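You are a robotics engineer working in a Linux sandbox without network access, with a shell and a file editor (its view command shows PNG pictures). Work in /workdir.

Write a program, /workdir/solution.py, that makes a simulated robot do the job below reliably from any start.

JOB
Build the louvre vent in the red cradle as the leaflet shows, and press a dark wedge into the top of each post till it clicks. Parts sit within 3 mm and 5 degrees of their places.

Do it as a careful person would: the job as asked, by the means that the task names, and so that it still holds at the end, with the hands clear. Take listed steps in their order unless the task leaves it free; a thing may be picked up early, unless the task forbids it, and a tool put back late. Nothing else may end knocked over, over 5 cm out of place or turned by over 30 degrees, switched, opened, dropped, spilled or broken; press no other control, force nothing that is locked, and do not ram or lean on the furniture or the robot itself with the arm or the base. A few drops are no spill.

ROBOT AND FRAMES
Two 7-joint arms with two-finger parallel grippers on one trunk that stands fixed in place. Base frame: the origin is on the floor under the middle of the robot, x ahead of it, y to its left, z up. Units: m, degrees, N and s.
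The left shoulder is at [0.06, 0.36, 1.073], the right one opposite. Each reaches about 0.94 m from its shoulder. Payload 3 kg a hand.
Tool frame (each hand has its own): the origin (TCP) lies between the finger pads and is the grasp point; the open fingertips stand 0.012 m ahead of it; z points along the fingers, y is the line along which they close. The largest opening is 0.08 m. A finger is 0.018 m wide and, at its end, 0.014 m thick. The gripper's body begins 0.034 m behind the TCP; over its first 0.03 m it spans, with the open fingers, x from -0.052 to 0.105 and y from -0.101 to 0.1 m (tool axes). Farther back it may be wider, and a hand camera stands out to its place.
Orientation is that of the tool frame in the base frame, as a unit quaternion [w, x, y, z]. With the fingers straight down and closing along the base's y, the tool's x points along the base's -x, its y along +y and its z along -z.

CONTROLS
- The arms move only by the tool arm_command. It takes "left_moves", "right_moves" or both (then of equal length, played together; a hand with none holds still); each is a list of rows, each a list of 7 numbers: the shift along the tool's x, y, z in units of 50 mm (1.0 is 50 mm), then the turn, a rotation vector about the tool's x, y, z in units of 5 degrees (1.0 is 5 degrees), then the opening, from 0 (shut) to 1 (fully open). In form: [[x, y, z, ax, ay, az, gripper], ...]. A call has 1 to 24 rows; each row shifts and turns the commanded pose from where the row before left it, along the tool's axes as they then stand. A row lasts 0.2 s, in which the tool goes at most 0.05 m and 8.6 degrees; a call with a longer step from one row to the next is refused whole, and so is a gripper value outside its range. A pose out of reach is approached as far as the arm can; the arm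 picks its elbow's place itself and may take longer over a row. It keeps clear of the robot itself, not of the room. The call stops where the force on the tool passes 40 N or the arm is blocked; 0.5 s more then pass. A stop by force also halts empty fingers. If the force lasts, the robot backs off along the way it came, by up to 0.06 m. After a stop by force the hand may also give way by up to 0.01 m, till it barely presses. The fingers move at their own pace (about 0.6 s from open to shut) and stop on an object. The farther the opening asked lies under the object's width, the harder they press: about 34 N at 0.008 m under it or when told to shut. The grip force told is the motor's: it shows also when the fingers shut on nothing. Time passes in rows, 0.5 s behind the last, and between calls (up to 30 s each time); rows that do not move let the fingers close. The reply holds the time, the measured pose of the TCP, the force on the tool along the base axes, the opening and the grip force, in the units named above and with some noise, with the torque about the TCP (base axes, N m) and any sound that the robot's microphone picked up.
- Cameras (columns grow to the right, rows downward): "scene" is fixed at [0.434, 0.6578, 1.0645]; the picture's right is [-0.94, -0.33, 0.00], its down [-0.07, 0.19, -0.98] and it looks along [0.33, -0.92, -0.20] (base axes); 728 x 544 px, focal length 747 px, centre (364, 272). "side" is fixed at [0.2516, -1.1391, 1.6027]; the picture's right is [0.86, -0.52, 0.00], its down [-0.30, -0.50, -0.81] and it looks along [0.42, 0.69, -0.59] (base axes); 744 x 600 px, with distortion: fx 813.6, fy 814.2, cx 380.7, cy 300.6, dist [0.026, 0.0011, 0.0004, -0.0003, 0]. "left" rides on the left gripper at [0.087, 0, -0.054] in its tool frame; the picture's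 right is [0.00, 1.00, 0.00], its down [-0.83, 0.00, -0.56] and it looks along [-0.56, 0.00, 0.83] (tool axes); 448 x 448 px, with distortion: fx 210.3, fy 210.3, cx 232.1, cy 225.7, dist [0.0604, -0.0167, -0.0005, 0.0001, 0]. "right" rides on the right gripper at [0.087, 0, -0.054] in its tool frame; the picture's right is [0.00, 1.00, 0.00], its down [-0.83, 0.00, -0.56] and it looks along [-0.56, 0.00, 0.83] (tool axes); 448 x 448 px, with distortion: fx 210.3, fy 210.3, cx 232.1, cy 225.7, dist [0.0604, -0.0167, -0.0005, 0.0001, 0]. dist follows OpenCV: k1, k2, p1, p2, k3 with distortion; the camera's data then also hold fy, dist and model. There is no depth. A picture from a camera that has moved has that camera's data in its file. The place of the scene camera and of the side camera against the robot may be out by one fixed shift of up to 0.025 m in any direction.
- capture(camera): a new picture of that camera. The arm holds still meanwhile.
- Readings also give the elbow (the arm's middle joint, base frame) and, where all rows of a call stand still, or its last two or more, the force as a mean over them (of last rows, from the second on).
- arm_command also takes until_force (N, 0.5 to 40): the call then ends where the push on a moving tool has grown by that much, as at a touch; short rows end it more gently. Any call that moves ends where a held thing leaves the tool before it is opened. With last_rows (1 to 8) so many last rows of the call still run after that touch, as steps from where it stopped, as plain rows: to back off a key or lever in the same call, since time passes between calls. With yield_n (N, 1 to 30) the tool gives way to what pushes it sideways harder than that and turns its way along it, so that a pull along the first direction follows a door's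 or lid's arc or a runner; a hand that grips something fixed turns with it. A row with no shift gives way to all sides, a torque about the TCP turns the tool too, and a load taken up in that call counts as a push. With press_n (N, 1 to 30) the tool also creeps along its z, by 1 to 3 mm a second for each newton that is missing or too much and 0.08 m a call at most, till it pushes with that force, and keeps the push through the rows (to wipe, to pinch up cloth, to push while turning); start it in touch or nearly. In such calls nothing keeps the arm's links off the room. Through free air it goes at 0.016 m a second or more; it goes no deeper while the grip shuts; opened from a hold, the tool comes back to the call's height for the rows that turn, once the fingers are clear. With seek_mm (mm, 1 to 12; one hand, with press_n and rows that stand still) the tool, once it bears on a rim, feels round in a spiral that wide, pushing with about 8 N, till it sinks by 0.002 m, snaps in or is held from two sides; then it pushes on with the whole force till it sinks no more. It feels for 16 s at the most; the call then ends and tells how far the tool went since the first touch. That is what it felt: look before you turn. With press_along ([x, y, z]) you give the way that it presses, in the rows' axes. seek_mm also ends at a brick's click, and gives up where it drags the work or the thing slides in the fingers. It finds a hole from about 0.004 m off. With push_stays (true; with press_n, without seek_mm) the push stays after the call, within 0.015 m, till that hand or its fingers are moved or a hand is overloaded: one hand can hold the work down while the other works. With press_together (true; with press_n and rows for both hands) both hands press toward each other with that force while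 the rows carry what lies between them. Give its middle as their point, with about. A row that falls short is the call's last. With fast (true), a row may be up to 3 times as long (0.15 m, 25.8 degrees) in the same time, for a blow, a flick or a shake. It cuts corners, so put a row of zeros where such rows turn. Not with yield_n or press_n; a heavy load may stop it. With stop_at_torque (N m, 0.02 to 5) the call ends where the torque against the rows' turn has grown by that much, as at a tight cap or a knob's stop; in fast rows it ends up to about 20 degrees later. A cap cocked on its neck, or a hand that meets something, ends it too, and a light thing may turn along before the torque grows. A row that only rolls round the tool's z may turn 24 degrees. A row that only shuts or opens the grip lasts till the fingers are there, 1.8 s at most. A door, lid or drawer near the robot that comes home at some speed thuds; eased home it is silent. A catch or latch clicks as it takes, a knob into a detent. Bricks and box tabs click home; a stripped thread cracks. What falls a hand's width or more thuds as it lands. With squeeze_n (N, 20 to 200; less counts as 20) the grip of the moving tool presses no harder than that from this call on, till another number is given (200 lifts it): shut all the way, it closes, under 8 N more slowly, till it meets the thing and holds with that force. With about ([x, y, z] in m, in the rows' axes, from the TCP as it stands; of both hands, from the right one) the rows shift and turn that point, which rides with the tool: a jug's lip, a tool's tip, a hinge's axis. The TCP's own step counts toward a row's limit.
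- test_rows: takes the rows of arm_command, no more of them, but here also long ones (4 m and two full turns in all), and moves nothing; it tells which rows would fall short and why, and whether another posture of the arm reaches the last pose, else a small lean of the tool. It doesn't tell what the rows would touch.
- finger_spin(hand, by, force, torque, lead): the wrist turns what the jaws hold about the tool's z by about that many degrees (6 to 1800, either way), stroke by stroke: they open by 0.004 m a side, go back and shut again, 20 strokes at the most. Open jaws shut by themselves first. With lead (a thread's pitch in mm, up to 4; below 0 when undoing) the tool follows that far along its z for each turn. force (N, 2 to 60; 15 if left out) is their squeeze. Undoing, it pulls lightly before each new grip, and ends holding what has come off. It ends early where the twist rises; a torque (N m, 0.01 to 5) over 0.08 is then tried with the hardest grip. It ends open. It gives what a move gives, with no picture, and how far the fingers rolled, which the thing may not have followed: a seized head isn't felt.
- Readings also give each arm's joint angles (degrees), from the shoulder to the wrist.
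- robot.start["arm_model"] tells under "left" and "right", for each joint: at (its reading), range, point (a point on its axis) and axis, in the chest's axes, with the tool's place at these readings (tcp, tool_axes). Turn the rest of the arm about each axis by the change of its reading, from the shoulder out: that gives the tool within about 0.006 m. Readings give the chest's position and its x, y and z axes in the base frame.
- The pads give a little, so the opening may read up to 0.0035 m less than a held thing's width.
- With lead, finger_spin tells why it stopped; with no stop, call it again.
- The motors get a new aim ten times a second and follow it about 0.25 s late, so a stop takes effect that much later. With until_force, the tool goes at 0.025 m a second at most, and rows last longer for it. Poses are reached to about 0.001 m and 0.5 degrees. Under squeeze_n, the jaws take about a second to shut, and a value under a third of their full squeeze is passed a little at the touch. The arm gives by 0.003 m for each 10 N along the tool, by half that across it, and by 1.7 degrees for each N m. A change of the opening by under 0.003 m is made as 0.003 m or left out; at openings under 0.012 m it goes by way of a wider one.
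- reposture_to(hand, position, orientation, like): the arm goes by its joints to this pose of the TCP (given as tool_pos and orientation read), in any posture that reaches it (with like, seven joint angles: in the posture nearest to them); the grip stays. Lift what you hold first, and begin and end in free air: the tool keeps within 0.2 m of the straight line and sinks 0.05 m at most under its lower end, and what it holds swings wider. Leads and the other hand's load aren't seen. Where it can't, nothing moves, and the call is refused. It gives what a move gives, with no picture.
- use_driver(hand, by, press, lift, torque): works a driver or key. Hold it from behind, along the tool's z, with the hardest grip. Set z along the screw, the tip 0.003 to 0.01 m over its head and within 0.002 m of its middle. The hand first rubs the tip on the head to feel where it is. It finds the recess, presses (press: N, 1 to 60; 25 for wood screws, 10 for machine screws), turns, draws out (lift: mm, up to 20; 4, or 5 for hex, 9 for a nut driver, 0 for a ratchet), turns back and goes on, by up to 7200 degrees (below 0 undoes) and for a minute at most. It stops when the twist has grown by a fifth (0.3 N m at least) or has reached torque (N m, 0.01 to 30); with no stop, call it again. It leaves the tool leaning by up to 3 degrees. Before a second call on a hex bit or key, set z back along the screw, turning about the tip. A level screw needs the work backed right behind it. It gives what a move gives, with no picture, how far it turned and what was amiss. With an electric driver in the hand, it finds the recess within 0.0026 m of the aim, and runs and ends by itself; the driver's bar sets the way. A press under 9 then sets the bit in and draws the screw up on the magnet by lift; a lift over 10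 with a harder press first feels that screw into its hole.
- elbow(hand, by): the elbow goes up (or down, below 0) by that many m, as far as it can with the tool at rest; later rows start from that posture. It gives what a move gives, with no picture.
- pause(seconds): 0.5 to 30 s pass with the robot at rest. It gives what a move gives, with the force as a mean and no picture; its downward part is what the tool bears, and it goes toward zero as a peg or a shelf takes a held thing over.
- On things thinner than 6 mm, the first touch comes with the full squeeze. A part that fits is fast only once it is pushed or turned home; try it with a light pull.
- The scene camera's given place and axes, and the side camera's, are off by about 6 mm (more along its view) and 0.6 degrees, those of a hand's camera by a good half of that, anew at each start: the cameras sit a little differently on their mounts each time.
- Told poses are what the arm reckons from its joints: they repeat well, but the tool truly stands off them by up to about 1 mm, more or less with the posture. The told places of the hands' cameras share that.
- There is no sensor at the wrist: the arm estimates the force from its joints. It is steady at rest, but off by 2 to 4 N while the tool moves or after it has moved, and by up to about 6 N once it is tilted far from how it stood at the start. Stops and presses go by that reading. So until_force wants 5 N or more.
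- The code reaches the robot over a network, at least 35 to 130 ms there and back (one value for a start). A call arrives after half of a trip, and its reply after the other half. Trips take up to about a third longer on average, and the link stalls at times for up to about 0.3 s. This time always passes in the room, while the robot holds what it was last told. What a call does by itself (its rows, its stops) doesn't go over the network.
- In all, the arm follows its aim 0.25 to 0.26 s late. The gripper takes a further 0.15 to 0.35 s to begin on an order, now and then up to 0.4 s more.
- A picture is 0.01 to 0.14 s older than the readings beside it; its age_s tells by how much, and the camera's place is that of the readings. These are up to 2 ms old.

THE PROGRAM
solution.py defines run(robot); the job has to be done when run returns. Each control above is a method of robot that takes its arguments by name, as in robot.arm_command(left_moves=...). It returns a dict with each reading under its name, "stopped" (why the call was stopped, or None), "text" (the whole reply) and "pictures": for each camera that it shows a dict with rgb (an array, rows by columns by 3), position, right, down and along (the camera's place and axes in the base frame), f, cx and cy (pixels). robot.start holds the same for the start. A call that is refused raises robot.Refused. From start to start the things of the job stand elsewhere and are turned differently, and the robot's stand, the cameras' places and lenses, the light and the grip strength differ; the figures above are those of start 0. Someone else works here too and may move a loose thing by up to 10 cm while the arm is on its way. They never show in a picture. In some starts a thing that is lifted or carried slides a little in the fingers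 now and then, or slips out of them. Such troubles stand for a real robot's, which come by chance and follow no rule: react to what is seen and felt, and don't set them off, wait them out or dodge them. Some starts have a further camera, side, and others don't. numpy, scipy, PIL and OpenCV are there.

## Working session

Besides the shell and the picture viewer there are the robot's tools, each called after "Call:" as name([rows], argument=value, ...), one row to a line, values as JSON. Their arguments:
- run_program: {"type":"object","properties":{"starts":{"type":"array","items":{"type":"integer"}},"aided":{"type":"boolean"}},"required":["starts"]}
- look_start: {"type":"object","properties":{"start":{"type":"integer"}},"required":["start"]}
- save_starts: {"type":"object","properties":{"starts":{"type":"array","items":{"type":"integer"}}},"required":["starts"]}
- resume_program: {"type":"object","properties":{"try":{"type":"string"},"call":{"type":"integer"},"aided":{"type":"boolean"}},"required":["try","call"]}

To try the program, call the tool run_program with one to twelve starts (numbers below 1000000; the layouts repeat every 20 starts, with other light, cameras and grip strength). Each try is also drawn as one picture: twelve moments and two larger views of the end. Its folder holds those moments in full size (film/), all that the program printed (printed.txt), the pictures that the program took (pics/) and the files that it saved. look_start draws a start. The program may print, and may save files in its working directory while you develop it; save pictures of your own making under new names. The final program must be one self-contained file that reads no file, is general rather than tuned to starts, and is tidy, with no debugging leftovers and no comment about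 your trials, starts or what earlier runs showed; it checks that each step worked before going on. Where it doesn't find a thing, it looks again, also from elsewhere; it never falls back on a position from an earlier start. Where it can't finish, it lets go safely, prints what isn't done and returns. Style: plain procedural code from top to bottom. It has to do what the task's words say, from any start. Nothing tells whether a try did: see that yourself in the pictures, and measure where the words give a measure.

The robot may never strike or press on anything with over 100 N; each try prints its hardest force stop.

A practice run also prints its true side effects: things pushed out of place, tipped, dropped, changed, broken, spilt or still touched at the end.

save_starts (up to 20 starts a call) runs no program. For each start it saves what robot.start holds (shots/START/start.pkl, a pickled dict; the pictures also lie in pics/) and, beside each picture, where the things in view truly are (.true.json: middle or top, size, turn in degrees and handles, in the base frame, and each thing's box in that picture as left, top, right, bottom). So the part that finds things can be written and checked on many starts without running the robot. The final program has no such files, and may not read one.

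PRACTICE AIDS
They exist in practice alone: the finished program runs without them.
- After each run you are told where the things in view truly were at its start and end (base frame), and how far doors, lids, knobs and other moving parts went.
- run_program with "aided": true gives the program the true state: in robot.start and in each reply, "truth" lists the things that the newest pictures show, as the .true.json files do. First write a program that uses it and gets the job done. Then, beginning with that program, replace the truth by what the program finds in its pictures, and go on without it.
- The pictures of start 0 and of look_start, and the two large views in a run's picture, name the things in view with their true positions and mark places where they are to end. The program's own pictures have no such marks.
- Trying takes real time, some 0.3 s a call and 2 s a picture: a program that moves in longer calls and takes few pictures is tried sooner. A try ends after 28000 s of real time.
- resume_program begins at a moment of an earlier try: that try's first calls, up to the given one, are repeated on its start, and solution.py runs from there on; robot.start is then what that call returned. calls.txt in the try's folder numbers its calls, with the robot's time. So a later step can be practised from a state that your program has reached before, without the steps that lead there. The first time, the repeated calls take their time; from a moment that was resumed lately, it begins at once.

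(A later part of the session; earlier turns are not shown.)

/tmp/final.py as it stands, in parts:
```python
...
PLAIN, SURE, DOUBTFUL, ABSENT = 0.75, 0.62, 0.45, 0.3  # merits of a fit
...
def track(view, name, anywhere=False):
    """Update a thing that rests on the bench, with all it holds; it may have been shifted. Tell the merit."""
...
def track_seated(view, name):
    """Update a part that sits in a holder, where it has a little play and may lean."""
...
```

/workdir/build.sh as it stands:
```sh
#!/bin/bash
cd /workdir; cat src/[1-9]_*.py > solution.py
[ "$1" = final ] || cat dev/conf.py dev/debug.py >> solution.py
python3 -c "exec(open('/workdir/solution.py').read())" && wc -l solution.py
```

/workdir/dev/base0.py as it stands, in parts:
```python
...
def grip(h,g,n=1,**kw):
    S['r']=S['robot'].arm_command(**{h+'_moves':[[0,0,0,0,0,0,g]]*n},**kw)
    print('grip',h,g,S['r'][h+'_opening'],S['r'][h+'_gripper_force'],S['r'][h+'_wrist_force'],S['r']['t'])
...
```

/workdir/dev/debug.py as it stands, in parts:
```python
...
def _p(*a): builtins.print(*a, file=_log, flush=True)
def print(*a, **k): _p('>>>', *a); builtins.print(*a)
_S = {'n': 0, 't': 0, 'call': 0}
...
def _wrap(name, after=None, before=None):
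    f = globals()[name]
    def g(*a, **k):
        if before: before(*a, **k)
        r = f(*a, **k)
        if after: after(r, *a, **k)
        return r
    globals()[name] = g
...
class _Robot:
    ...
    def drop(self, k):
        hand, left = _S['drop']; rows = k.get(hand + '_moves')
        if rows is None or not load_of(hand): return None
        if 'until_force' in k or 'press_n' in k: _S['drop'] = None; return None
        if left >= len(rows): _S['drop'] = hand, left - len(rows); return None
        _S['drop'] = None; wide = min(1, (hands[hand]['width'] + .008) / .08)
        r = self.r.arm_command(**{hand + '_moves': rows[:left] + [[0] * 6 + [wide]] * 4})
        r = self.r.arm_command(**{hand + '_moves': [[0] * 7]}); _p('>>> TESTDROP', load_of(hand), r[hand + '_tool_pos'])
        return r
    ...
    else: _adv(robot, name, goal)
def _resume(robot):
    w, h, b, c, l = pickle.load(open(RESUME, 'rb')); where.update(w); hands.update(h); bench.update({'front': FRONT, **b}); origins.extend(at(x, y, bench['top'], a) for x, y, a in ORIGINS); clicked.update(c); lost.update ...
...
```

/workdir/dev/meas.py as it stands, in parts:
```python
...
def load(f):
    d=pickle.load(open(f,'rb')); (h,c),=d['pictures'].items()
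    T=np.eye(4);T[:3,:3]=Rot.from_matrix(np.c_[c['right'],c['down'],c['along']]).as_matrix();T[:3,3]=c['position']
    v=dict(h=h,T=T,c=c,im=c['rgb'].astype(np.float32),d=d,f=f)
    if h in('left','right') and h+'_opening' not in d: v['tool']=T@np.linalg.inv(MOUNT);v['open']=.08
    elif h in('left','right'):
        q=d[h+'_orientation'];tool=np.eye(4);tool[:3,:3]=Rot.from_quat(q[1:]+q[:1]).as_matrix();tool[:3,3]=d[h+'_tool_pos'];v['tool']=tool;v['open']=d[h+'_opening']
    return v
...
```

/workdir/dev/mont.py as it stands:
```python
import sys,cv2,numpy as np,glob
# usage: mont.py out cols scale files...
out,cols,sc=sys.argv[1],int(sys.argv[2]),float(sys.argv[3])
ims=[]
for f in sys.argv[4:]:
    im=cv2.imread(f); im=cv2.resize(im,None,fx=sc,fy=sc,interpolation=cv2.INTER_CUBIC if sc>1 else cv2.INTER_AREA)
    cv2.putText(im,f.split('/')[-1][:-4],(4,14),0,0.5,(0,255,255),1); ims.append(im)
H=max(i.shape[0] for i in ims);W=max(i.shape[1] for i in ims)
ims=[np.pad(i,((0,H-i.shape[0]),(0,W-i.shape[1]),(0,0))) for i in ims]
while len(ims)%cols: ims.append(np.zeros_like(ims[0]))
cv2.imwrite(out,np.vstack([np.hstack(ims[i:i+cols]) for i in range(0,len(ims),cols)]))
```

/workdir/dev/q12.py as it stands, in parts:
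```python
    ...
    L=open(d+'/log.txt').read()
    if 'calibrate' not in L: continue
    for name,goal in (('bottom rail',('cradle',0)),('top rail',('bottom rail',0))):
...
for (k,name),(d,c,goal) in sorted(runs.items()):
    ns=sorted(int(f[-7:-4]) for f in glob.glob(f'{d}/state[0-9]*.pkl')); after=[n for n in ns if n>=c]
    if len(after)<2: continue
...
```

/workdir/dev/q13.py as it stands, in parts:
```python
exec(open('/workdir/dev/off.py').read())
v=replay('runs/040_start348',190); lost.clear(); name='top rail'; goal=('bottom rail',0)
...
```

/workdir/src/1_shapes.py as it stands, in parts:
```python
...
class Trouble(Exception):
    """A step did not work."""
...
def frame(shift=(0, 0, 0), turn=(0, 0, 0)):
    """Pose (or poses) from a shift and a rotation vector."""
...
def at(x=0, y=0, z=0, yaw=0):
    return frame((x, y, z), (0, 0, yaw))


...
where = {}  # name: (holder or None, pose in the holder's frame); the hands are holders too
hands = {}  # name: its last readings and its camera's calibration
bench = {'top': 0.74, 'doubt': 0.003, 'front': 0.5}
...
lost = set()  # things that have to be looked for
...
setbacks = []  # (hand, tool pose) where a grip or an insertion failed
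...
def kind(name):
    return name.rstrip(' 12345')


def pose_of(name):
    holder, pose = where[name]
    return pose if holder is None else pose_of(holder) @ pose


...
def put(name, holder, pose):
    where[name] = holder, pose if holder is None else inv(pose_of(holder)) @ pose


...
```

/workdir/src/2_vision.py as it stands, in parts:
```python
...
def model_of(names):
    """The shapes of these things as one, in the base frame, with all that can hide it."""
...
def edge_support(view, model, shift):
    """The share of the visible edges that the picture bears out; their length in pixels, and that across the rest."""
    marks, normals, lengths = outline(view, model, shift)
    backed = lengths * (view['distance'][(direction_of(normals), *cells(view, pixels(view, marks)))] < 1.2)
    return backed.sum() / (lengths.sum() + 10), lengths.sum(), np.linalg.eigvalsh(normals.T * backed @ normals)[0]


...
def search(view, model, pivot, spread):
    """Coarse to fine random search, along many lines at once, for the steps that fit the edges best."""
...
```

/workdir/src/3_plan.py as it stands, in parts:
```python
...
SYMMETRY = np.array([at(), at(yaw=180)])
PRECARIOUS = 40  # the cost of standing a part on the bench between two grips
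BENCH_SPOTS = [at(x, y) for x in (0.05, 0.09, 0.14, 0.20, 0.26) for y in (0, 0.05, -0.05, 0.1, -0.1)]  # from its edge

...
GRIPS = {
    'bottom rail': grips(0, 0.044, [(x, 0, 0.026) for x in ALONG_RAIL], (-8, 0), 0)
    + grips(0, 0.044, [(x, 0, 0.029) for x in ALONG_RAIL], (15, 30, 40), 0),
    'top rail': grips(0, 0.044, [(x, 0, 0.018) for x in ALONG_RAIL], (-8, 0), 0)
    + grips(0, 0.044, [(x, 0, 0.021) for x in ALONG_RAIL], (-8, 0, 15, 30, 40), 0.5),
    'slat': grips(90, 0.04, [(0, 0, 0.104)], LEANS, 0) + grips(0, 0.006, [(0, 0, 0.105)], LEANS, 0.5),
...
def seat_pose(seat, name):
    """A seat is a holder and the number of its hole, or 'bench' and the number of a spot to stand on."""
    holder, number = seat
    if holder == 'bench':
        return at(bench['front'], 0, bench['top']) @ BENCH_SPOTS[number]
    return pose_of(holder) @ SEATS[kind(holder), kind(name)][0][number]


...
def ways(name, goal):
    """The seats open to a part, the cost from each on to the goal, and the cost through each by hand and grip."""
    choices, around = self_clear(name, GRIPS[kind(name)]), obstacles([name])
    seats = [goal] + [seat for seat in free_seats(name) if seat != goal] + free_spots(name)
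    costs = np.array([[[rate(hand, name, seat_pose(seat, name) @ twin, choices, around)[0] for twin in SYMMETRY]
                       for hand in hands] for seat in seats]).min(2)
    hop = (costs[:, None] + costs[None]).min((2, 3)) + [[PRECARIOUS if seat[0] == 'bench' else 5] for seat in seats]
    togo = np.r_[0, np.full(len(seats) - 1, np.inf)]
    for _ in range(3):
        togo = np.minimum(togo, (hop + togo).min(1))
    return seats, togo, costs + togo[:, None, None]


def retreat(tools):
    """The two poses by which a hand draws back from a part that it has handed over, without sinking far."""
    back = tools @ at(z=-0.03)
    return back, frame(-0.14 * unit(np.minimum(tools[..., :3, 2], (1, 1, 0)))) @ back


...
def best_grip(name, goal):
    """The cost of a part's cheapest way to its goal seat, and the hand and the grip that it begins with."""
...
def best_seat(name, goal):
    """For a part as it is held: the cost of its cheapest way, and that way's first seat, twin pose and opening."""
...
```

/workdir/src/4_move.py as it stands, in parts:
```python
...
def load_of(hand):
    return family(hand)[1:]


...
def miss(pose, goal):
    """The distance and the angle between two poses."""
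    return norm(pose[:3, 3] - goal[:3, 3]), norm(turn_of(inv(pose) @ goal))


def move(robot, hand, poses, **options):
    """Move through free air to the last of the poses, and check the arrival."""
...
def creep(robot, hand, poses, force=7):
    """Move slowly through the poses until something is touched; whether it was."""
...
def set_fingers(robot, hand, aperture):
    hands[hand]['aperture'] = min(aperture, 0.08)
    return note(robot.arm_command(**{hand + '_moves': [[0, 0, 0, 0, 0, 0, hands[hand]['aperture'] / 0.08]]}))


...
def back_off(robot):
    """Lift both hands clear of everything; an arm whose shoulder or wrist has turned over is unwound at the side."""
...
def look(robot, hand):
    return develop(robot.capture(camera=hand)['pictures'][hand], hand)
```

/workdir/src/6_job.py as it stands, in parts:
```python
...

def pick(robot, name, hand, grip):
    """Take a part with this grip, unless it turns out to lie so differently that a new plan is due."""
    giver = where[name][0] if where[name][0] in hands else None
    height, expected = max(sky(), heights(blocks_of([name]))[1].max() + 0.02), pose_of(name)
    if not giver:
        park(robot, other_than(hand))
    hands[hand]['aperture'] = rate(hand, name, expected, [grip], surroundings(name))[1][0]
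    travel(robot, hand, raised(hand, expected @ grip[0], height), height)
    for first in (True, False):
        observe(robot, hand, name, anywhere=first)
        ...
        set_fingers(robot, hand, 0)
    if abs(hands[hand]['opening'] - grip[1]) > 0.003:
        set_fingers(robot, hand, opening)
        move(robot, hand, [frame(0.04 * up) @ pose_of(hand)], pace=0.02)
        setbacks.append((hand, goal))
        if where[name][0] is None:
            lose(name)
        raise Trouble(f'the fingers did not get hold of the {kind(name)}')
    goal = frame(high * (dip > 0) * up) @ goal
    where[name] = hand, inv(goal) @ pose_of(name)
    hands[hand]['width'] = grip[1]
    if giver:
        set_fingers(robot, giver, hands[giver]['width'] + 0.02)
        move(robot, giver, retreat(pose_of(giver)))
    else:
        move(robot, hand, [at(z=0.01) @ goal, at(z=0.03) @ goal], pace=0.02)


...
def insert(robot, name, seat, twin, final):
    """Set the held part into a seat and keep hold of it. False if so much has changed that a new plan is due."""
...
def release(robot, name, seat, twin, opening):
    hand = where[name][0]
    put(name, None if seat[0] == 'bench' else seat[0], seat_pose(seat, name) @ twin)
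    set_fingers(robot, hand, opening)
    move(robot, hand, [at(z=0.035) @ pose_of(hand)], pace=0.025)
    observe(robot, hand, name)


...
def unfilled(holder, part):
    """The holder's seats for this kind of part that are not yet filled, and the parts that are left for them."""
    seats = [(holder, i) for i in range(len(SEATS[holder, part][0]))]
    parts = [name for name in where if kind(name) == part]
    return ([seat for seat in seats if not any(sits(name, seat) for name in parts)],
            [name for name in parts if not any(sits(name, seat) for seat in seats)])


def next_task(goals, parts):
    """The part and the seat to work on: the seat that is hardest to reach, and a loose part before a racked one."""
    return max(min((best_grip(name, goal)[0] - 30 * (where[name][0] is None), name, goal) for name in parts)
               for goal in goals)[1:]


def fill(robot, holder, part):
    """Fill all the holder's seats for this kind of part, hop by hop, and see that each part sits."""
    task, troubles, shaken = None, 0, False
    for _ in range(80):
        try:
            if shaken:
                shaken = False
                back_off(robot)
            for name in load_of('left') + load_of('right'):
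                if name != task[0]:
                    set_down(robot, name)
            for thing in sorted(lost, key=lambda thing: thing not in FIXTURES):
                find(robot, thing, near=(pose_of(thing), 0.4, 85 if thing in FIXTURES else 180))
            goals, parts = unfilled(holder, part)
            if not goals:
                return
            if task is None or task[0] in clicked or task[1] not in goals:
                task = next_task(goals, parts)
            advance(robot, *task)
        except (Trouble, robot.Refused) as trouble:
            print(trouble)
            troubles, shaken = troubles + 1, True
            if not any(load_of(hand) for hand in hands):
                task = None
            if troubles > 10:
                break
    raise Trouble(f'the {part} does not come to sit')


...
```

```bash
cd /workdir; L=runs/041_start358/log.txt; n=$(grep -n "the cradle is not where" $L | head -1 | cut -d: -f1); sed -n "$((n-42)),$((n+22))p" $L | cut -c1-230
```

```text
    travel 225 right [ 0.63  -0.     1.151] q [1.5, 27.1, 41.0, 76.3, -17.0, 83.0, -63.4] est [  0.653  81.352 -72.873]
   look 226 right t=449 faint 27
     fit post 1      0.74 (e0.75 c0.99 L514) d [-1.7 -0.5 -0.6] mm [ 0.3 -0.2 -0.2] deg
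    follow 228 right err [ 0.  -0.  -0.2] [-0.1  0.1  0.1] F [-0.9 -0.8  0.3] o 0.066 
    fingers right 0 -> 0.0436 28.1 [-0.9 -1.7  0.3]
    fingers left 0.064 -> 0.064 0.1 [-0.5  1.   0. ]
INSERT 231 t=457 post 1 ('bottom rail', 1)
    travel 232 left [0.47 0.45 1.08] q [-142.2, 32.6, 134.7, 139.7, -24.5, 66.6, 7.7] est [  0.395  61.696 -12.724]
    travel 234 right [ 0.764 -0.081  0.992] q [16.2, 44.2, 8.8, 64.6, -6.6, 71.7, 74.0] est [ 0.681 71.459 71.136]
   look 235 right t=470 faint 21
     fit post 1      0.76 (e0.77 c0.93 L694) d [-0.   0.5  0.2] mm [-0.1 -0.1 -0.1] deg
     fit cradle      0.81 (e0.82 c0.59 L954) d [ 0.9 -1.2 -0.2] mm [-0.  -0.   0.2] deg
     discover cradle right 0.71 [0.8375 -0.1684 0.7391|0.2 -0.1 -49.1]
     fit bottom rail 0.60 (e0.85 c0.33 L301) d [ 0.   0.2 -0. ] mm [-0. -0.  0.] deg
   look 237 right t=474 faint 20
     fit post 1      0.76 (e0.77 c0.88 L682) d [-0.5  0.4 -0.6] mm [-0.  -0.1 -0.1] deg
     fit cradle      0.77 (e0.90 c0.46 L1078) d [ 0.7  0.6 -0.7] mm [-0.  -0.1  0.1] deg
     fit bottom rail 0.35 (e0.76 c0.08 L234) d [ 0.1  0.  -0. ] mm [0. 0. 0.] deg
    follow 238 right err [ 0.8 -0.2  3.3] [ 0.1  0.3 -0. ] F [-0.6 -0.8  1.8] o 0.0436 TOUCH
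   look 239 right t=478 faint 18
     fit post 1      0.77 (e0.78 c0.92 L670) d [-0.  -0.2  0.6] mm [ 0.  0. -0.] deg
    fingers right 0.066 -> 0.0657 0.1 [-0.5 -0.8  1.5]
   look 242 right t=481 faint 20
     fit cradle      0.85 (e0.85 c0.77 L2557) d [-0.5 -0.2 -0.1] mm [-0.   0.1 -0. ] deg
     fit bottom rail 0.27 (e0.70 c0.03 L99) d [ 0.3 -0.  -0. ] mm [-0.  0. -0.] deg
     fit post 1      0.74 (e0.75 c0.99 L603) d [-0.1  0.   0.4] mm [0.  0.1 0. ] deg
PICK 242 t=481 post 1 right w14 lean -28 x0 z115 [0.7637 -0.0829 0.7684|-0.0 0.1 130.5]
    travel 243 right [ 0.764 -0.083  0.927] q [-6.6, 41.1, 30.5, 97.4, -20.2, 20.9, -10.2] est [  0.589  21.423 -37.306]
   look 244 right t=484 faint 32
     fit cradle      0.84 (e0.84 c0.76 L3655) d [-0.   1.   0.4] mm [ 0.  -0.  -0.1] deg
     discover cradle right 0.82 [0.8378 -0.1684 0.7393|0.1 -0.0 -49.7]
     fit bottom rail 0.79 (e0.91 c0.48 L662) d [ 0.3 -0.1  0. ] mm [ 0.   0.  -0.1] deg
     fit post 1      0.87 (e0.89 c0.68 L615) d [0.1 0.1 0.4] mm [-0.1  0.1 -0.2] deg
    follow 246 right err [ 0.3  0.3 -0.6] [-0.  -0.  -0.2] F [-1.2  1.2 -0.2] o 0.0257 
    fingers right 0 -> 0.0139 28.1 [-1.   1.6  0.4]
INSERT 248 t=494 post 1 ('bottom rail', 0)
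    follow 249 right err [-0.8  1.7  2.2] [-0.5 -0.   0.3] F [-1.9  0.3 -2.5] o 0.0139 
    travel 249 right [ 0.911 -0.254  1.013] q [-12.3, 57.9, 33.6, 52.3, -14.2, 51.9, -32.7] est [  0.703  52.785 -44.72 ]
   look 250 right t=496 faint 26
     fit post 1      0.82 (e0.83 c0.80 L600) d [-0.1 -0.1  0.6] mm [ 0.1  0.1 -0. ] deg
     fit cradle      0.07 (e0.14 c0.15 L1933) d [-1.1  2.7  0. ] mm [-0.1  0.  -0.1] deg
     discover cradle right 0.13 [0.9091 -0.1498 0.7390|0.0 -0.0 -49.4]
>>> the cradle is not where it was
FIND 252 cradle
    travel 253 right [ 0.74  -0.168  0.949] q [-1.1, 36.4, 21.3, 87.0, -14.7, 58.8, 23.9] est [ 0.622 57.595 15.737]
   look 254 right t=503 faint 21
     fit post 1      0.82 (e0.83 c0.90 L600) d [-0.1  0.7  0.4] mm [ 0.2  0.  -0.3] deg
     discover cradle right 0.32 [0.8386 -0.1683 0.7385|0.0 -0.0 -49.5]
     locate cradle 0.29 None
    travel 255 right [ 0.74  -0.038  0.949] q [12.3, 46.8, 19.6, 68.7, -15.2, 67.4, 56.9] est [ 0.672 66.39  49.942]
   look 256 right t=509 faint 22
     fit post 1      0.86 (e0.87 c0.90 L600) d [-0.1 -0.3 -0.2] mm [ 0.1 -0.1  0.1] deg
     fit rack        0.80 (e0.80 c0.92 L1815) d [ 1.2  0.3 -0.3] mm [-0.1 -0.  -0. ] deg
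     discover cradle right 0.22 [0.8360 -0.1668 0.7390|0.1 -0.0 -49.4]
     locate cradle 0.22 None
    follow 257 right err [-1.9  1.1  0.9] [-0.3  0.2 -0.3] F [ 0.6  0.6 -2.6] o 0.0139 
    travel 257 right [ 0.74  -0.298  0.949] q [-15.5, 32.6, 24.9, 93.7, -16.0, 57.4, -9.9] est [  0.6    55.973 -19.209]
   look 258 right t=515 faint 22
     fit post 1      0.83 (e0.84 c0.97 L604) d [-0.1  0.1 -0.1] mm [-0. -0. -0.] deg
     discover cradle right 0.22 [0.8383 -0.1685 0.7387|-0.0 -0.1 -49.6]
     locate cradle 0.22 None
    travel 259 right [ 0.66 -0.3   1.12] q [-17.5, 8.5, 24.6, 101.6, -3.6, 70.4, 8.2] est [ 0.573 70.273  5.661]
   look 260 right t=521 faint 29
     fit post 1      0.84 (e0.85 c0.93 L601) d [0.1 0.1 0.4] mm [0. 0. 0.] deg
     fit rack        0.80 (e0.81 c0.98 L668) d [ 0.3  0.  -0.2] mm [-0.  0. -0.] deg
```

View /workdir/runs/041_start358/film.png

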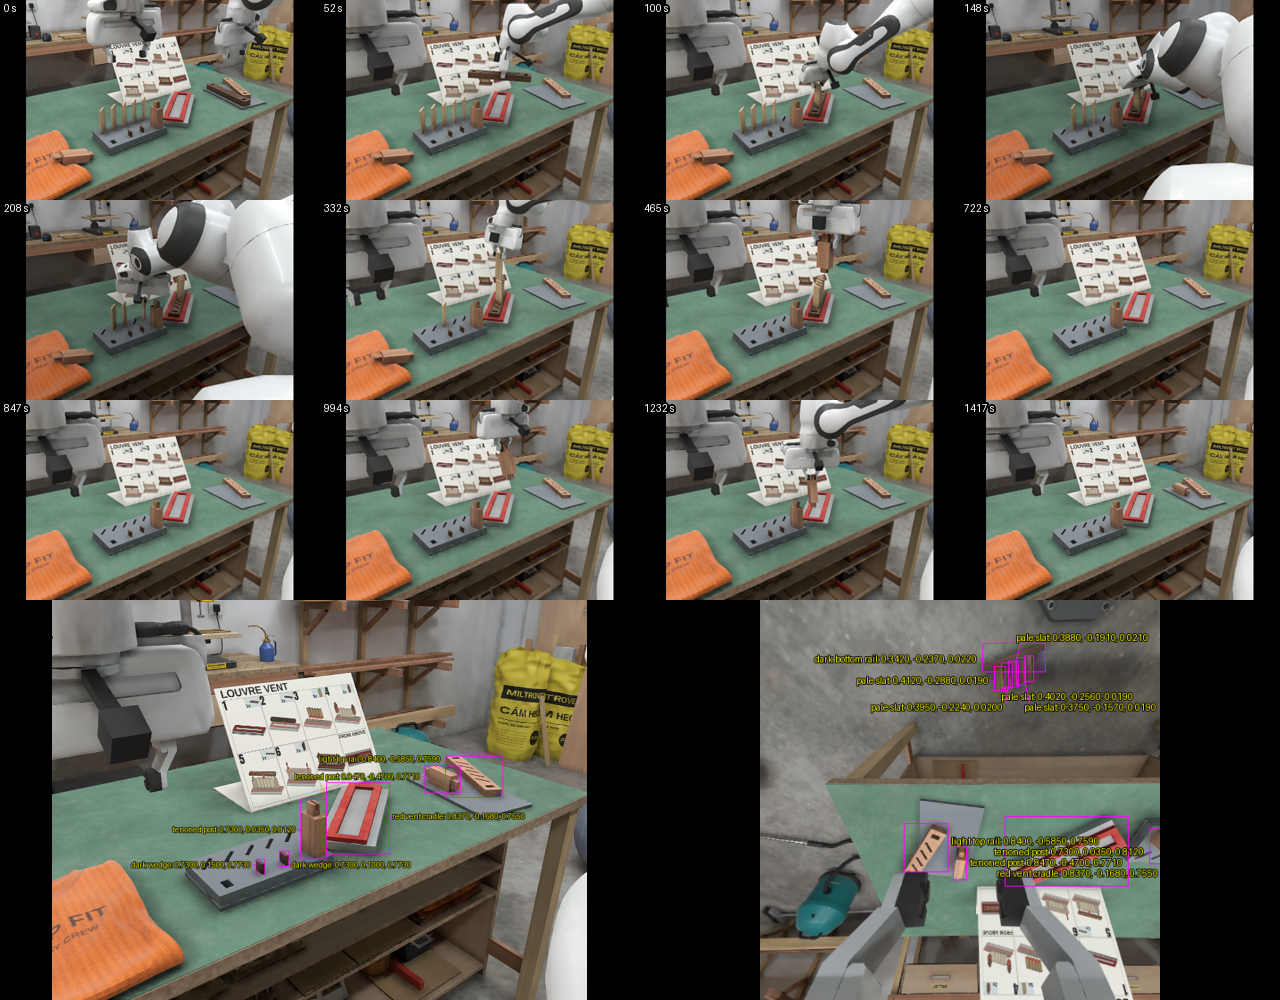

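```bash
cd /workdir && R=runs/041_start358; python3 dev/mont.py /tmp/m.jpg 2 0.7 $R/v242.jpg $R/v244.jpg $R/v250.jpg $R/v254.jpg; sed -n '243,254p' $R/calls.txt; grep -n "HEARD" $R/log.txt
```

```text
243 484.5 s arm_command
244 484.6 s capture
245 488.7 s arm_command
246 491.1 s arm_command
247 492.3 s arm_command
248 493.5 s arm_command
249 495.8 s arm_command
250 495.9 s capture
251 499.8 s elbow
252 501.1 s elbow
253 503.4 s arm_command
254 503.6 s capture
769:      HEARD thud, thud
```

View /tmp/m.jpg

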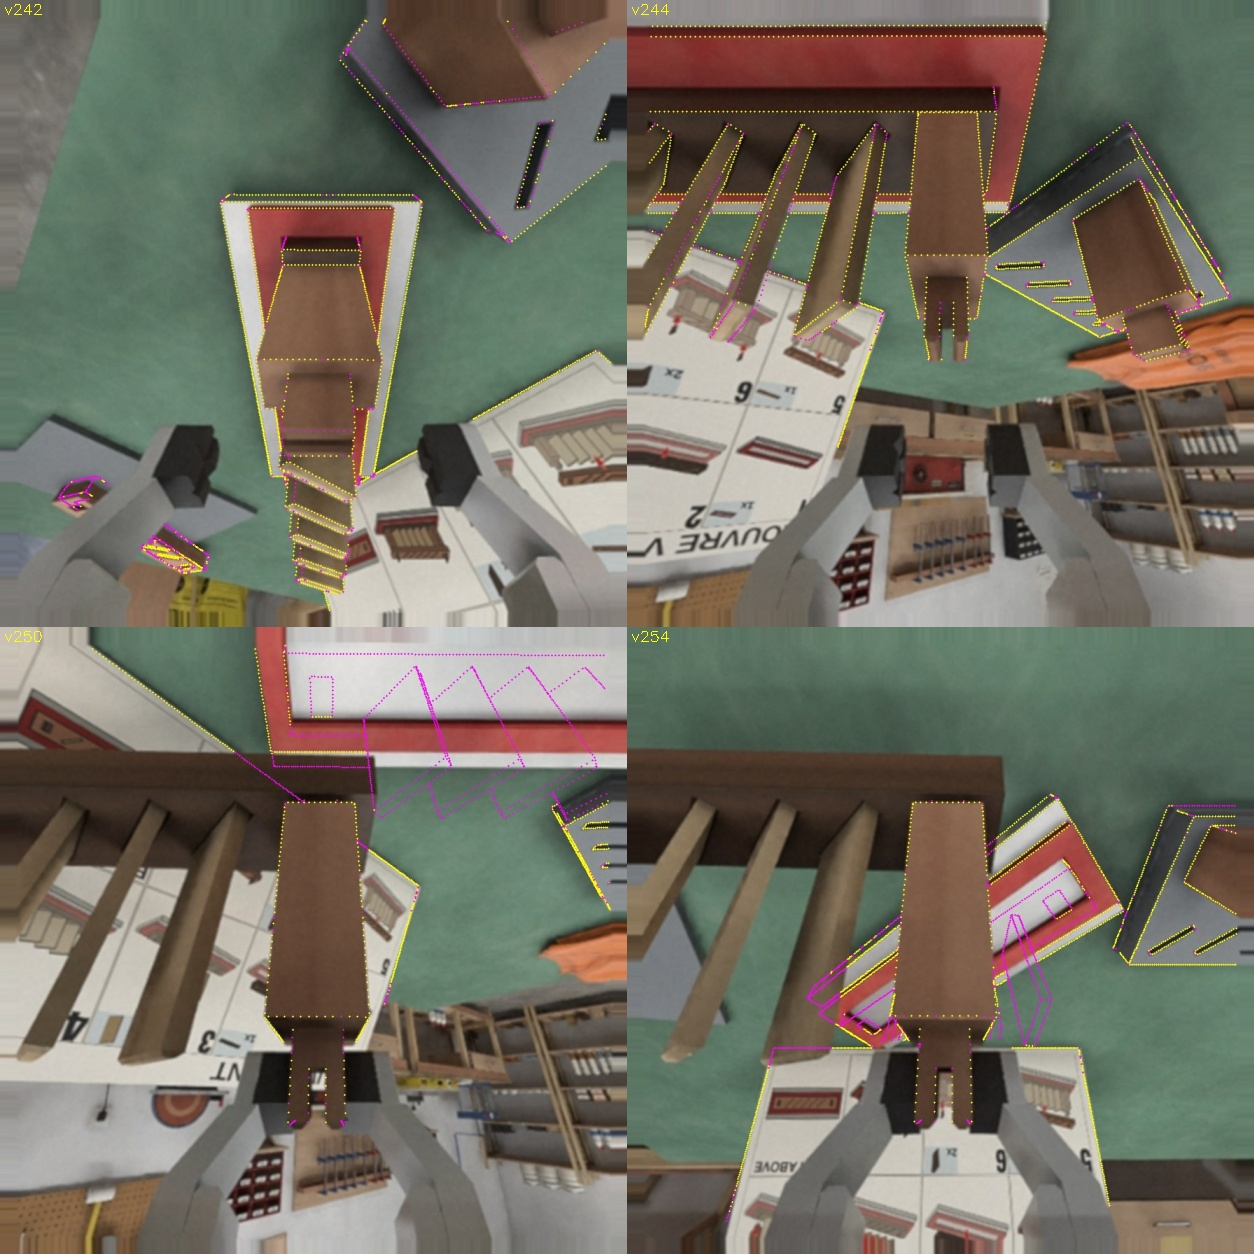

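```bash
cd /workdir && python3 - <<'EOF'
import re,glob,collections
C=collections.Counter(); lay=collections.defaultdict(collections.Counter); N=collections.Counter()
for d in sorted(glob.glob('runs/0[2-4]*_start*')):
    try: L=open(d+'/log.txt').read()
    except: continue
    seat={}; k=int(d.split('start')[1])%20; N[k]+=1
    for line in L.splitlines():
        m=re.match(r"INSERT \d+ t=\d+ (\w+ \d) \('([\w ]+)', (\d+)",line)
        if m: seat[m.group(1)]=m.group(2)
        if 'slipped' in line: seat={a:b for a,b in seat.items() if a!=last}
        m=re.match(r"PICK \d+ t=\d+ (\w+ \d) (\w+) (w\d+)",line)
        if m:
            last=m.group(1)
            if last in seat:
                C[last[:-2],seat[last],m.group(3)]+=1; lay[k][last[:-2]+'@'+seat[last][:6]]+=1; del seat[last]
print(*sorted(C.items()),sep='\n')
for k in sorted(lay): print(k,N[k],dict(lay[k]))
EOF
grep "PICK\|INSERT" runs/041_start358/log.txt | cut -c1-75
```

```text
(('post', 'bench', 'w44'), 1)
(('post', 'bottom rail', 'w14'), 3)
(('post', 'rack', 'w44'), 2)
(('slat', 'bench', 'w40'), 3)
(('slat', 'bottom rail', 'w40'), 39)
(('slat', 'bottom rail', 'w6'), 9)
(('slat', 'rack', 'w40'), 59)
(('wedge', 'rack', 'w20'), 8)
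(('wedge', 'top rail', 'w20'), 8)
0 3 {'slat@rack': 4, 'slat@bottom': 1}
1 4 {'slat@bottom': 2, 'slat@rack': 1}
2 2 {'slat@bottom': 4}
3 8 {'slat@bottom': 12, 'slat@rack': 4, 'post@bench': 1}
5 3 {'slat@rack': 12, 'post@rack': 2, 'wedge@top ra': 2, 'wedge@rack': 2}
8 11 {'slat@rack': 7, 'wedge@rack': 6, 'slat@bottom': 9, 'slat@bench': 3}
9 3 {'wedge@top ra': 3}
10 4 {'slat@rack': 9}
12 3 {'slat@rack': 3}
15 4 {'slat@bottom': 11, 'wedge@top ra': 3}
16 2 {'slat@rack': 1}
17 3 {'slat@rack': 6}
18 4 {'slat@bottom': 9, 'slat@rack': 10, 'post@bottom': 3}
19 1 {'slat@rack': 2}
PICK 11 t=34 bottom rail right w44 lean -8 x20 z26 [0.7994 -0.4621 0.7489|0
INSERT 20 t=49 bottom rail ('cradle', 0)
PICK 29 t=64 slat 5 right w40 lean -20 x0 z104 [0.8113 0.0381 0.7476|-0.1 -
INSERT 35 t=78 slat 5 ('bottom rail', 3)
PICK 44 t=90 slat 5 right w6 lean -20 x0 z105 [0.8153 -0.1410 0.7693|-0.1 -
INSERT 50 t=103 slat 5 ('bottom rail', 0)
PICK 60 t=118 slat 1 left w6 lean -36 x0 z105 [0.8115 0.2138 0.7487|-0.0 0.
INSERT 67 t=133 slat 1 ('bottom rail', 4)
PICK 77 t=149 slat 1 right w40 lean -36 x0 z104 [0.7936 -0.1168 0.7688|0.1 
INSERT 84 t=166 slat 1 ('bottom rail', 1)
PICK 94 t=181 slat 4 left w6 lean -12 x0 z105 [0.8104 0.0809 0.7474|-0.1 0.
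INSERT 101 t=199 slat 4 ('rack', 4)
PICK 110 t=210 slat 4 right w40 lean -20 x0 z104 [0.8101 0.0365 0.7480|-0.7
INSERT 118 t=229 slat 4 ('bottom rail', 2)
PICK 128 t=243 slat 2 left w6 lean -12 x0 z105 [0.8111 0.1698 0.7500|0.3 -1
INSERT 135 t=258 slat 2 ('rack', 4)
PICK 144 t=270 slat 2 right w40 lean -20 x0 z104 [0.8105 0.0364 0.7479|-0.1
INSERT 151 t=286 slat 2 ('bottom rail', 3)
PICK 162 t=319 slat 2 right w40 lean -12 x0 z104 [0.8151 -0.1413 0.7722|3.0
INSERT 168 t=330 slat 2 ('bottom rail', 3)
PICK 178 t=346 slat 3 left w6 lean -12 x0 z105 [0.8110 0.1250 0.7481|-0.1 0
INSERT 185 t=361 slat 3 ('rack', 4)
PICK 195 t=377 slat 3 right w40 lean -20 x0 z104 [0.8100 0.0362 0.7488|2.2 
INSERT 202 t=393 slat 3 ('bottom rail', 4)
PICK 212 t=420 post 1 left w44 lean -75 x-15 z54 [0.7301 0.2924 0.7467|-54.
PICK 224 t=444 post 1 right w44 lean 0 x0 z94 [0.6296 0.0001 0.9983|0.1 0.4
INSERT 231 t=457 post 1 ('bottom rail', 1)
PICK 242 t=481 post 1 right w14 lean -28 x0 z115 [0.7637 -0.0829 0.7684|-0.
INSERT 248 t=494 post 1 ('bottom rail', 0)
```

```bash
cd /workdir && python3 - <<'EOF'
p='src/3_plan.py'; s=open(p).read()
a="""PRECARIOUS = 40  # the cost of standing a part on the bench between two grips
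"""
assert a in s
s=s.replace(a,a+"""BINDING = 90  # that of leaving a post in the rail, which can hang on its tenon when it is lifted again
""")
a="""    hop = (costs[:, None] + costs[None]).min((2, 3)) + [[PRECARIOUS if seat[0] == 'bench' else 5] for seat in seats]
"""
assert a in s
s=s.replace(a,"""    stops = {'bench': PRECARIOUS, 'bottom rail': BINDING if kind(name) == 'post' else 5}
    hop = (costs[:, None] + costs[None]).min((2, 3)) + [[stops.get(holder, 5)] for holder, _ in seats]
""")
open(p,'w').write(s)
EOF
cat > dev/q14.py <<'EOF'
exec(open('/workdir/dev/off.py').read())
import re,os
runs={}
for d in sorted(glob.glob('runs/0[2-4]*_start*')):
    if not os.path.exists(d+'/log.txt'): continue
    L=open(d+'/log.txt').read()
    if 'calibrate' not in L or 'TESTDROP' in L: continue
    m=re.search(r'PICK (\d+) t=\d+ post',L)
    if m: runs.setdefault(int(d.split('start')[1])%20,[]).append((d,int(m.group(1))))
for k in sorted(runs):
  for d,c in runs[k][-(4 if k==18 else 1):]:
    n=max(n for n in (int(f[-7:-4]) for f in glob.glob(f'{d}/state[0-9]*.pkl')) if n<=c)
    w,h,b,cl,*l=pickle.load(open(f'{d}/state{n:03d}.pkl','rb'))
    where.clear();where.update(w);hands.clear();hands.update(h);bench.update(b);lost.clear();out=[]
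    for _ in range(2):
        goals,parts=unfilled('bottom rail','post'); name,goal=next_task(goals,parts); cost,hand,grip=best_grip(name,goal)
        out.append(f'{name}@{where[name][0]}->{goal[1]} {cost:.0f} {hand} w{grip[1]*1e3:.0f}')
        put(name,goal[0],seat_pose(goal,name))
    print(k,d[5:],out)
EOF
timeout 560 python3 dev/q14.py
```

```text
0 031_start280 ['post 2@rack->0 2 right w22', 'post 1@rack->1 4 right w14']
1 030_start281 ['post 2@rack->1 1 right w44', 'post 1@rack->0 2 right w44']
2 031_start282 ['post 2@rack->0 1 right w44', 'post 1@rack->1 1 left w44']
3 031_start283 ['post 1@None->0 12 left w44', 'post 2@rack->1 1 left w44']
4 031_start284 ['post 2@rack->0 2 right w44', 'post 1@rack->1 1 left w44']
5 031_start285 ['post 2@None->0 15 left w44', 'post 1@rack->1 8 left w44']
6 021_start206 ['post 2@rack->0 9 right w22', 'post 1@rack->1 1 left w44']
7 031_start287 ['post 2@rack->0 3 right w44', 'post 1@rack->1 1 left w44']
8 041_start388 ['post 1@None->0 11 left w44', 'post 2@rack->1 2 right w44']
9 031_start289 ['post 2@rack->1 3 right w44', 'post 1@rack->0 1 left w44']
10 029_start270 ['post 1@None->0 11 left w44', 'post 2@rack->1 1 right w44']
11 031_start291 ['post 2@rack->1 6 right w14', 'post 1@rack->0 1 left w44']
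12 030_start272 ['post 2@None->1 10 left w44', 'post 1@None->0 6 right w44']
13 030_start273 ['post 1@None->1 11 left w44', 'post 2@rack->0 1 right w44']
14 028_start234 ['post 2@rack->1 9 right w22', 'post 1@rack->0 1 left w44']
15 041_start355 ['post 1@None->1 10 left w26', 'post 2@rack->0 1 left w44']
16 031_start296 ['post 2@rack->0 8 right w22', 'post 1@rack->1 3 right w44']
17 030_start277 ['post 1@None->0 12 left w44', 'post 2@rack->1 1 left w44']
18 021_start218 ['post 1@None->1 13 left w44', 'post 2@rack->0 1 right w44']
18 031_start298 ['post 1@None->0 13 left w44', 'post 2@rack->1 1 right w44']
18 041_start358 ['post 1@None->0 13 left w44', 'post 2@rack->1 1 right w44']
```

```bash
cd /workdir && grep -h "PICK.*post\|INSERT.*post" runs/021_start218/log.txt runs/031_start298/log.txt | cut -c1-90; cat > dev/q15.py <<'EOF'
exec(open('/workdir/dev/off.py').read())
def load(d,c):
    n=max(n for n in (int(f[-7:-4]) for f in glob.glob(f'{d}/state[0-9]*.pkl')) if n<=c)
    w,h,b,cl,*l=pickle.load(open(f'{d}/state{n:03d}.pkl','rb'))
    where.clear();where.update(w);hands.clear();hands.update(h);bench.update(b);lost.clear()
def g(r): return '%.1f %s w%.0f lean %.0f'%(r[0],r[1],r[2][1]*1e3,np.degrees(np.arctan2(r[2][0][2,0],-r[2][0][2,2])))
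d='runs/041_start358'
load(d,224); print(where['post 1'][0])
for i in (0,1):
    goal=('bottom rail',i); print('held, to',i,g(best_grip('post 1',goal)),'| racked, to',i,g(best_grip('post 2',goal)))
    seats,togo,_=ways('post 1',goal); print([(s,round(float(t),1)) for s,t in zip(seats,togo)])
load(d,234); print(where['post 1'][0],best_seat('post 1',('bottom rail',0))[:2])
load(d,242); print(where['post 1'][0],'then racked to 0:',g(best_grip('post 2',('bottom rail',0))))
EOF
python3 dev/q15.py
```

```text
PICK 178 t=390 post 1 left w44 lean -75 x-15 z54 [0.7289 0.2912 0.7501|-55.5 61.2 72.7]
PICK 189 t=412 post 1 right w44 lean 0 x0 z94 [0.6308 -0.0011 0.9987|-0.3 -0.5 -75.1]
INSERT 196 t=424 post 1 ('bottom rail', 0)
PICK 206 t=444 post 1 right w14 lean -28 x0 z115 [0.7624 -0.0832 0.7683|-0.3 -0.1 130.4]
INSERT 212 t=457 post 1 ('bottom rail', 1)
PICK 221 t=472 post 2 right w44 lean -12 x0 z94 [0.7301 0.0348 0.7523|-0.1 0.0 -89.7]
INSERT 227 t=483 post 2 ('bottom rail', 0)
PICK 191 t=374 post 1 left w44 lean -75 x-15 z54 [0.7319 0.2921 0.7475|-55.4 60.5 72.5]
PICK 203 t=401 post 1 right w44 lean 0 x0 z94 [0.6309 -0.0006 0.9987|-0.6 -0.1 -75.1]
INSERT 210 t=414 post 1 ('bottom rail', 1)
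PICK 222 t=444 post 1 right w14 lean -28 x0 z115 [0.7645 -0.0829 0.7690|-0.6 0.1 130.5]
INSERT 228 t=458 post 1 ('bottom rail', 0)
PICK 239 t=491 post 2 right w44 lean -12 x0 z94 [0.7297 0.0348 0.7508|0.1 0.2 -90.1]
INSERT 245 t=503 post 2 ('bottom rail', 1)
left
held, to 0 46.5 right w44 lean 0 | racked, to 0 5.7 right w14 lean -28
[(('bottom rail', 0), 0.0), (('rack', 0), 14.4), (('bottom rail', 1), 97.5), (('bench', 0), 45.5), (('bench', 1), 45.9), (('bench', 2), 45.7)]
held, to 1 1.2 right w44 lean 0 | racked, to 1 1.4 right w44 lean -12
[(('bottom rail', 1), 0.0), (('rack', 0), 7.0), (('bottom rail', 0), 97.5), (('bench', 0), 41.1), (('bench', 1), 41.1), (('bench', 2), 41.0)]
right (np.float64(45.974583206926475), ('bench', 0))
bottom rail then racked to 0: 5.9 right w14 lean -28
```

```bash
cd /workdir && python3 - <<'EOF'
import re,glob,numpy as np
for rail in ('bottom rail','top rail'):
    E=[]
    for d in sorted(glob.glob('runs/0[34]*_start*')):
        try: L=open(d+'/log.txt').read().splitlines()
        except: continue
        for a,b in zip(L,L[1:]):
            m=re.match(r"\s+fit "+rail+r"\s+[\d.]+ \(e([\d.]+) c([\d.]+) L(\d+)",b)
            if m and ('cradle' in a or 'bottom rail' in a and rail=='top rail'): E.append((float(m.group(1)),int(m.group(3))))
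    E=np.array(E)
    for lo,hi in ((0,40),(40,100),(100,200),(200,400),(400,9999)):
        e=E[(E[:,1]>=lo)&(E[:,1]<hi),0]
        if len(e): print(rail,lo,hi,len(e),np.round(np.percentile(e,[0,1,5,50]),2))
EOF
```

```text
bottom rail 0 40 89 [0. 0. 0. 0.]
bottom rail 40 100 93 [0.59 0.59 0.64 0.7 ]
bottom rail 100 200 97 [0.26 0.59 0.62 0.72]
bottom rail 200 400 86 [0.48 0.65 0.72 0.84]
bottom rail 400 9999 817 [0.3  0.75 0.81 0.91]
top rail 400 9999 209 [0.75 0.78 0.8  0.9 ]
```

```bash
cd /workdir && python3 - <<'EOF'
p='src/6_job.py'; s=open(p).read()
a="""    goal = frame(high * (dip > 0) * up) @ goal
    where[name] = hand, inv(goal) @ pose_of(name)
    hands[hand]['width'] = grip[1]
    if giver:
        set_fingers(robot, giver, hands[giver]['width'] + 0.02)
        move(robot, giver, retreat(pose_of(giver)))
    else:
        move(robot, hand, [at(z=0.01) @ goal, at(z=0.03) @ goal], pace=0.02)
"""
assert a in s
s=s.replace(a,"""    goal, place = frame(high * (dip > 0) * up) @ goal, where[name]
    where[name] = hand, inv(goal) @ pose_of(name)
    hands[hand]['width'] = grip[1]
    if giver:
        set_fingers(robot, giver, hands[giver]['width'] + 0.02)
        move(robot, giver, retreat(pose_of(giver)))
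    elif 'rail' in str(place[0]) and lifts_along(robot, hand, place[0]):
        creep(robot, hand, [at(z=-0.002) @ goal])
        where[name] = place
        set_fingers(robot, hand, opening)
        setbacks.append((hand, goal))
        raise Trouble(f'the {kind(name)} binds in its seat')
    else:
        move(robot, hand, [at(z=0.012) @ goal, at(z=0.03) @ goal], pace=0.02)
""")
a="""def pick(robot, name, hand, grip):
"""
s=s.replace(a,'''def lifts_along(robot, hand, rail):
    """Draw the held part a little way out of a rail; whether the rail rises with it."""
    move(robot, hand, [at(z=0.012) @ pose_of(hand)], pace=0.004)
    view = look(robot, hand)
    track(view, 'cradle')
    track_seated(view, rail)
    share, length, _ = edge_support(view, model_of([rail]), np.eye(4))
    return share < DOUBTFUL and length > 100


'''+a)
a="""                task = next_task(goals, parts)
"""
s=s.replace(a,a+"""            elif part == 'post' and where[task[0]][0] in hands:  # rather into the other mortise than a long way round
                name, chosen = task
                task = name, min([chosen, *goals], key=lambda goal: best_seat(name, goal)[0] + 25 * (goal != chosen))
""")
open(p,'w').write(s)
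p='dev/debug.py'; s=open(p).read()
s=s.replace("def _resume(robot):","""_wrap('lifts_along', lambda r, robot, hand, rail: _p('LIFTCHECK', r, np.round(edge_support(_S['view'], model_of([rail]), np.eye(4))[:2], 2)))
_fill = fill
def fill(robot, *a):
    while FORCE:
        name, hand, width, lean = FORCE.pop(0)
        g = [g for g in GRIPS[kind(name)] if abs(g[1] - width) < 1e-4 and abs(np.degrees(np.arctan2(-(g[0][:3, :3].T @ (0, 0, 1))[0], -g[0][2, 2]))) - abs(lean) < 1]
        g = min(g, key=lambda g: miss(pose_of(name) @ g[0], pose_of(hand))[1])
        try: pick(robot, name, hand, g)
        except Trouble as t: print(t); back_off(robot)
        for n in load_of(hand):
            seat = ('bottom rail', 0); cost, seat, twin, opening = best_seat(n, seat); insert(robot, n, seat, twin, True) and release(robot, n, seat, twin, opening)
    _fill(robot, *a)
def _resume(robot):""")
open(p,'w').write(s)
EOF
cat > dev/conf.py <<'EOF'


DROP = {}
MAXDROPS = 2
DROPROWS = (3, 14)
SEED = 0
FRONT = 0.605
ORIGINS = []
FLIP = []
FORCE = [('post 1', 'right', 0.014, -28)]
RESUME = '/workdir/runs/041_start358/state243.pkl'
STOP_AFTER = 'post'
EOF
grep "front " runs/041_start358/log.txt; ./build.sh; awk 'length>120' src/*
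```

```text
     front 0.605
     front 0.605
1794 solution.py
```

Call:
resume_program(try="041_start358", call=243)

```text
start 358: the program ran to its end; ended at 542 s after 33 calls; force stops 0; side effects: none; picture: runs/042_start358/film.png
truly, at the start (base frame, m): red vent cradle middle [0.837, -0.168, 0.755], turned -49.0 degrees; dark bottom rail middle [0.8, -0.462, 0.762], turned -9.0 degrees; light top rail middle [0.84, -0.585, 0.759], turned 151.0 degrees; pale slat middle [0.81, 0.213, 0.804], turned -45.0 degrees; pale slat middle [0.81, 0.169, 0.804], turned -45.0 degrees; pale slat middle [0.81, 0.125, 0.804], turned -45.0 degrees; pale slat middle [0.81, 0.081, 0.804], turned -45.0 degrees; pale slat middle [0.81, 0.037, 0.804], turned -45.0 degrees; tenoned post middle [0.734, 0.349, 0.764], turned -89.0 degrees; tenoned post middle [0.73, 0.035, 0.812], turned -90.0 degrees; dark wedge middle [0.73, 0.15, 0.773], turned -90.0 degrees; dark wedge middle [0.73, 0.1, 0.773], turned -90.0 degrees; slat rack middle [0.77, 0.125, 0.754], turned -90.0 degrees; vent rail board middle [0.794, -0.503, 0.744], turned -99.0 degrees
truly, at the end (base frame, m): red vent cradle middle [0.837, -0.168, 0.755], turned -49.0 degrees; dark bottom rail middle [0.837, -0.169, 0.773], turned -49.0 degrees; light top rail middle [0.84, -0.585, 0.759], turned 151.0 degrees; pale slat middle [0.859, -0.195, 0.825], turned -4.0 degrees; pale slat middle [0.815, -0.143, 0.825], turned -4.0 degrees; pale slat middle [0.793, -0.117, 0.825], turned -5.0 degrees; pale slat middle [0.837, -0.169, 0.825], turned -4.0 degrees; pale slat middle [0.881, -0.22, 0.825], turned -5.0 degrees; tenoned post middle [0.91, -0.255, 0.829], turned -49.0 degrees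; tenoned post middle [0.763, -0.083, 0.829], turned 131.0 degrees; dark wedge middle [0.73, 0.15, 0.773], turned -90.0 degrees; dark wedge middle [0.73, 0.1, 0.773], turned -90.0 degrees
The vent is built.
```

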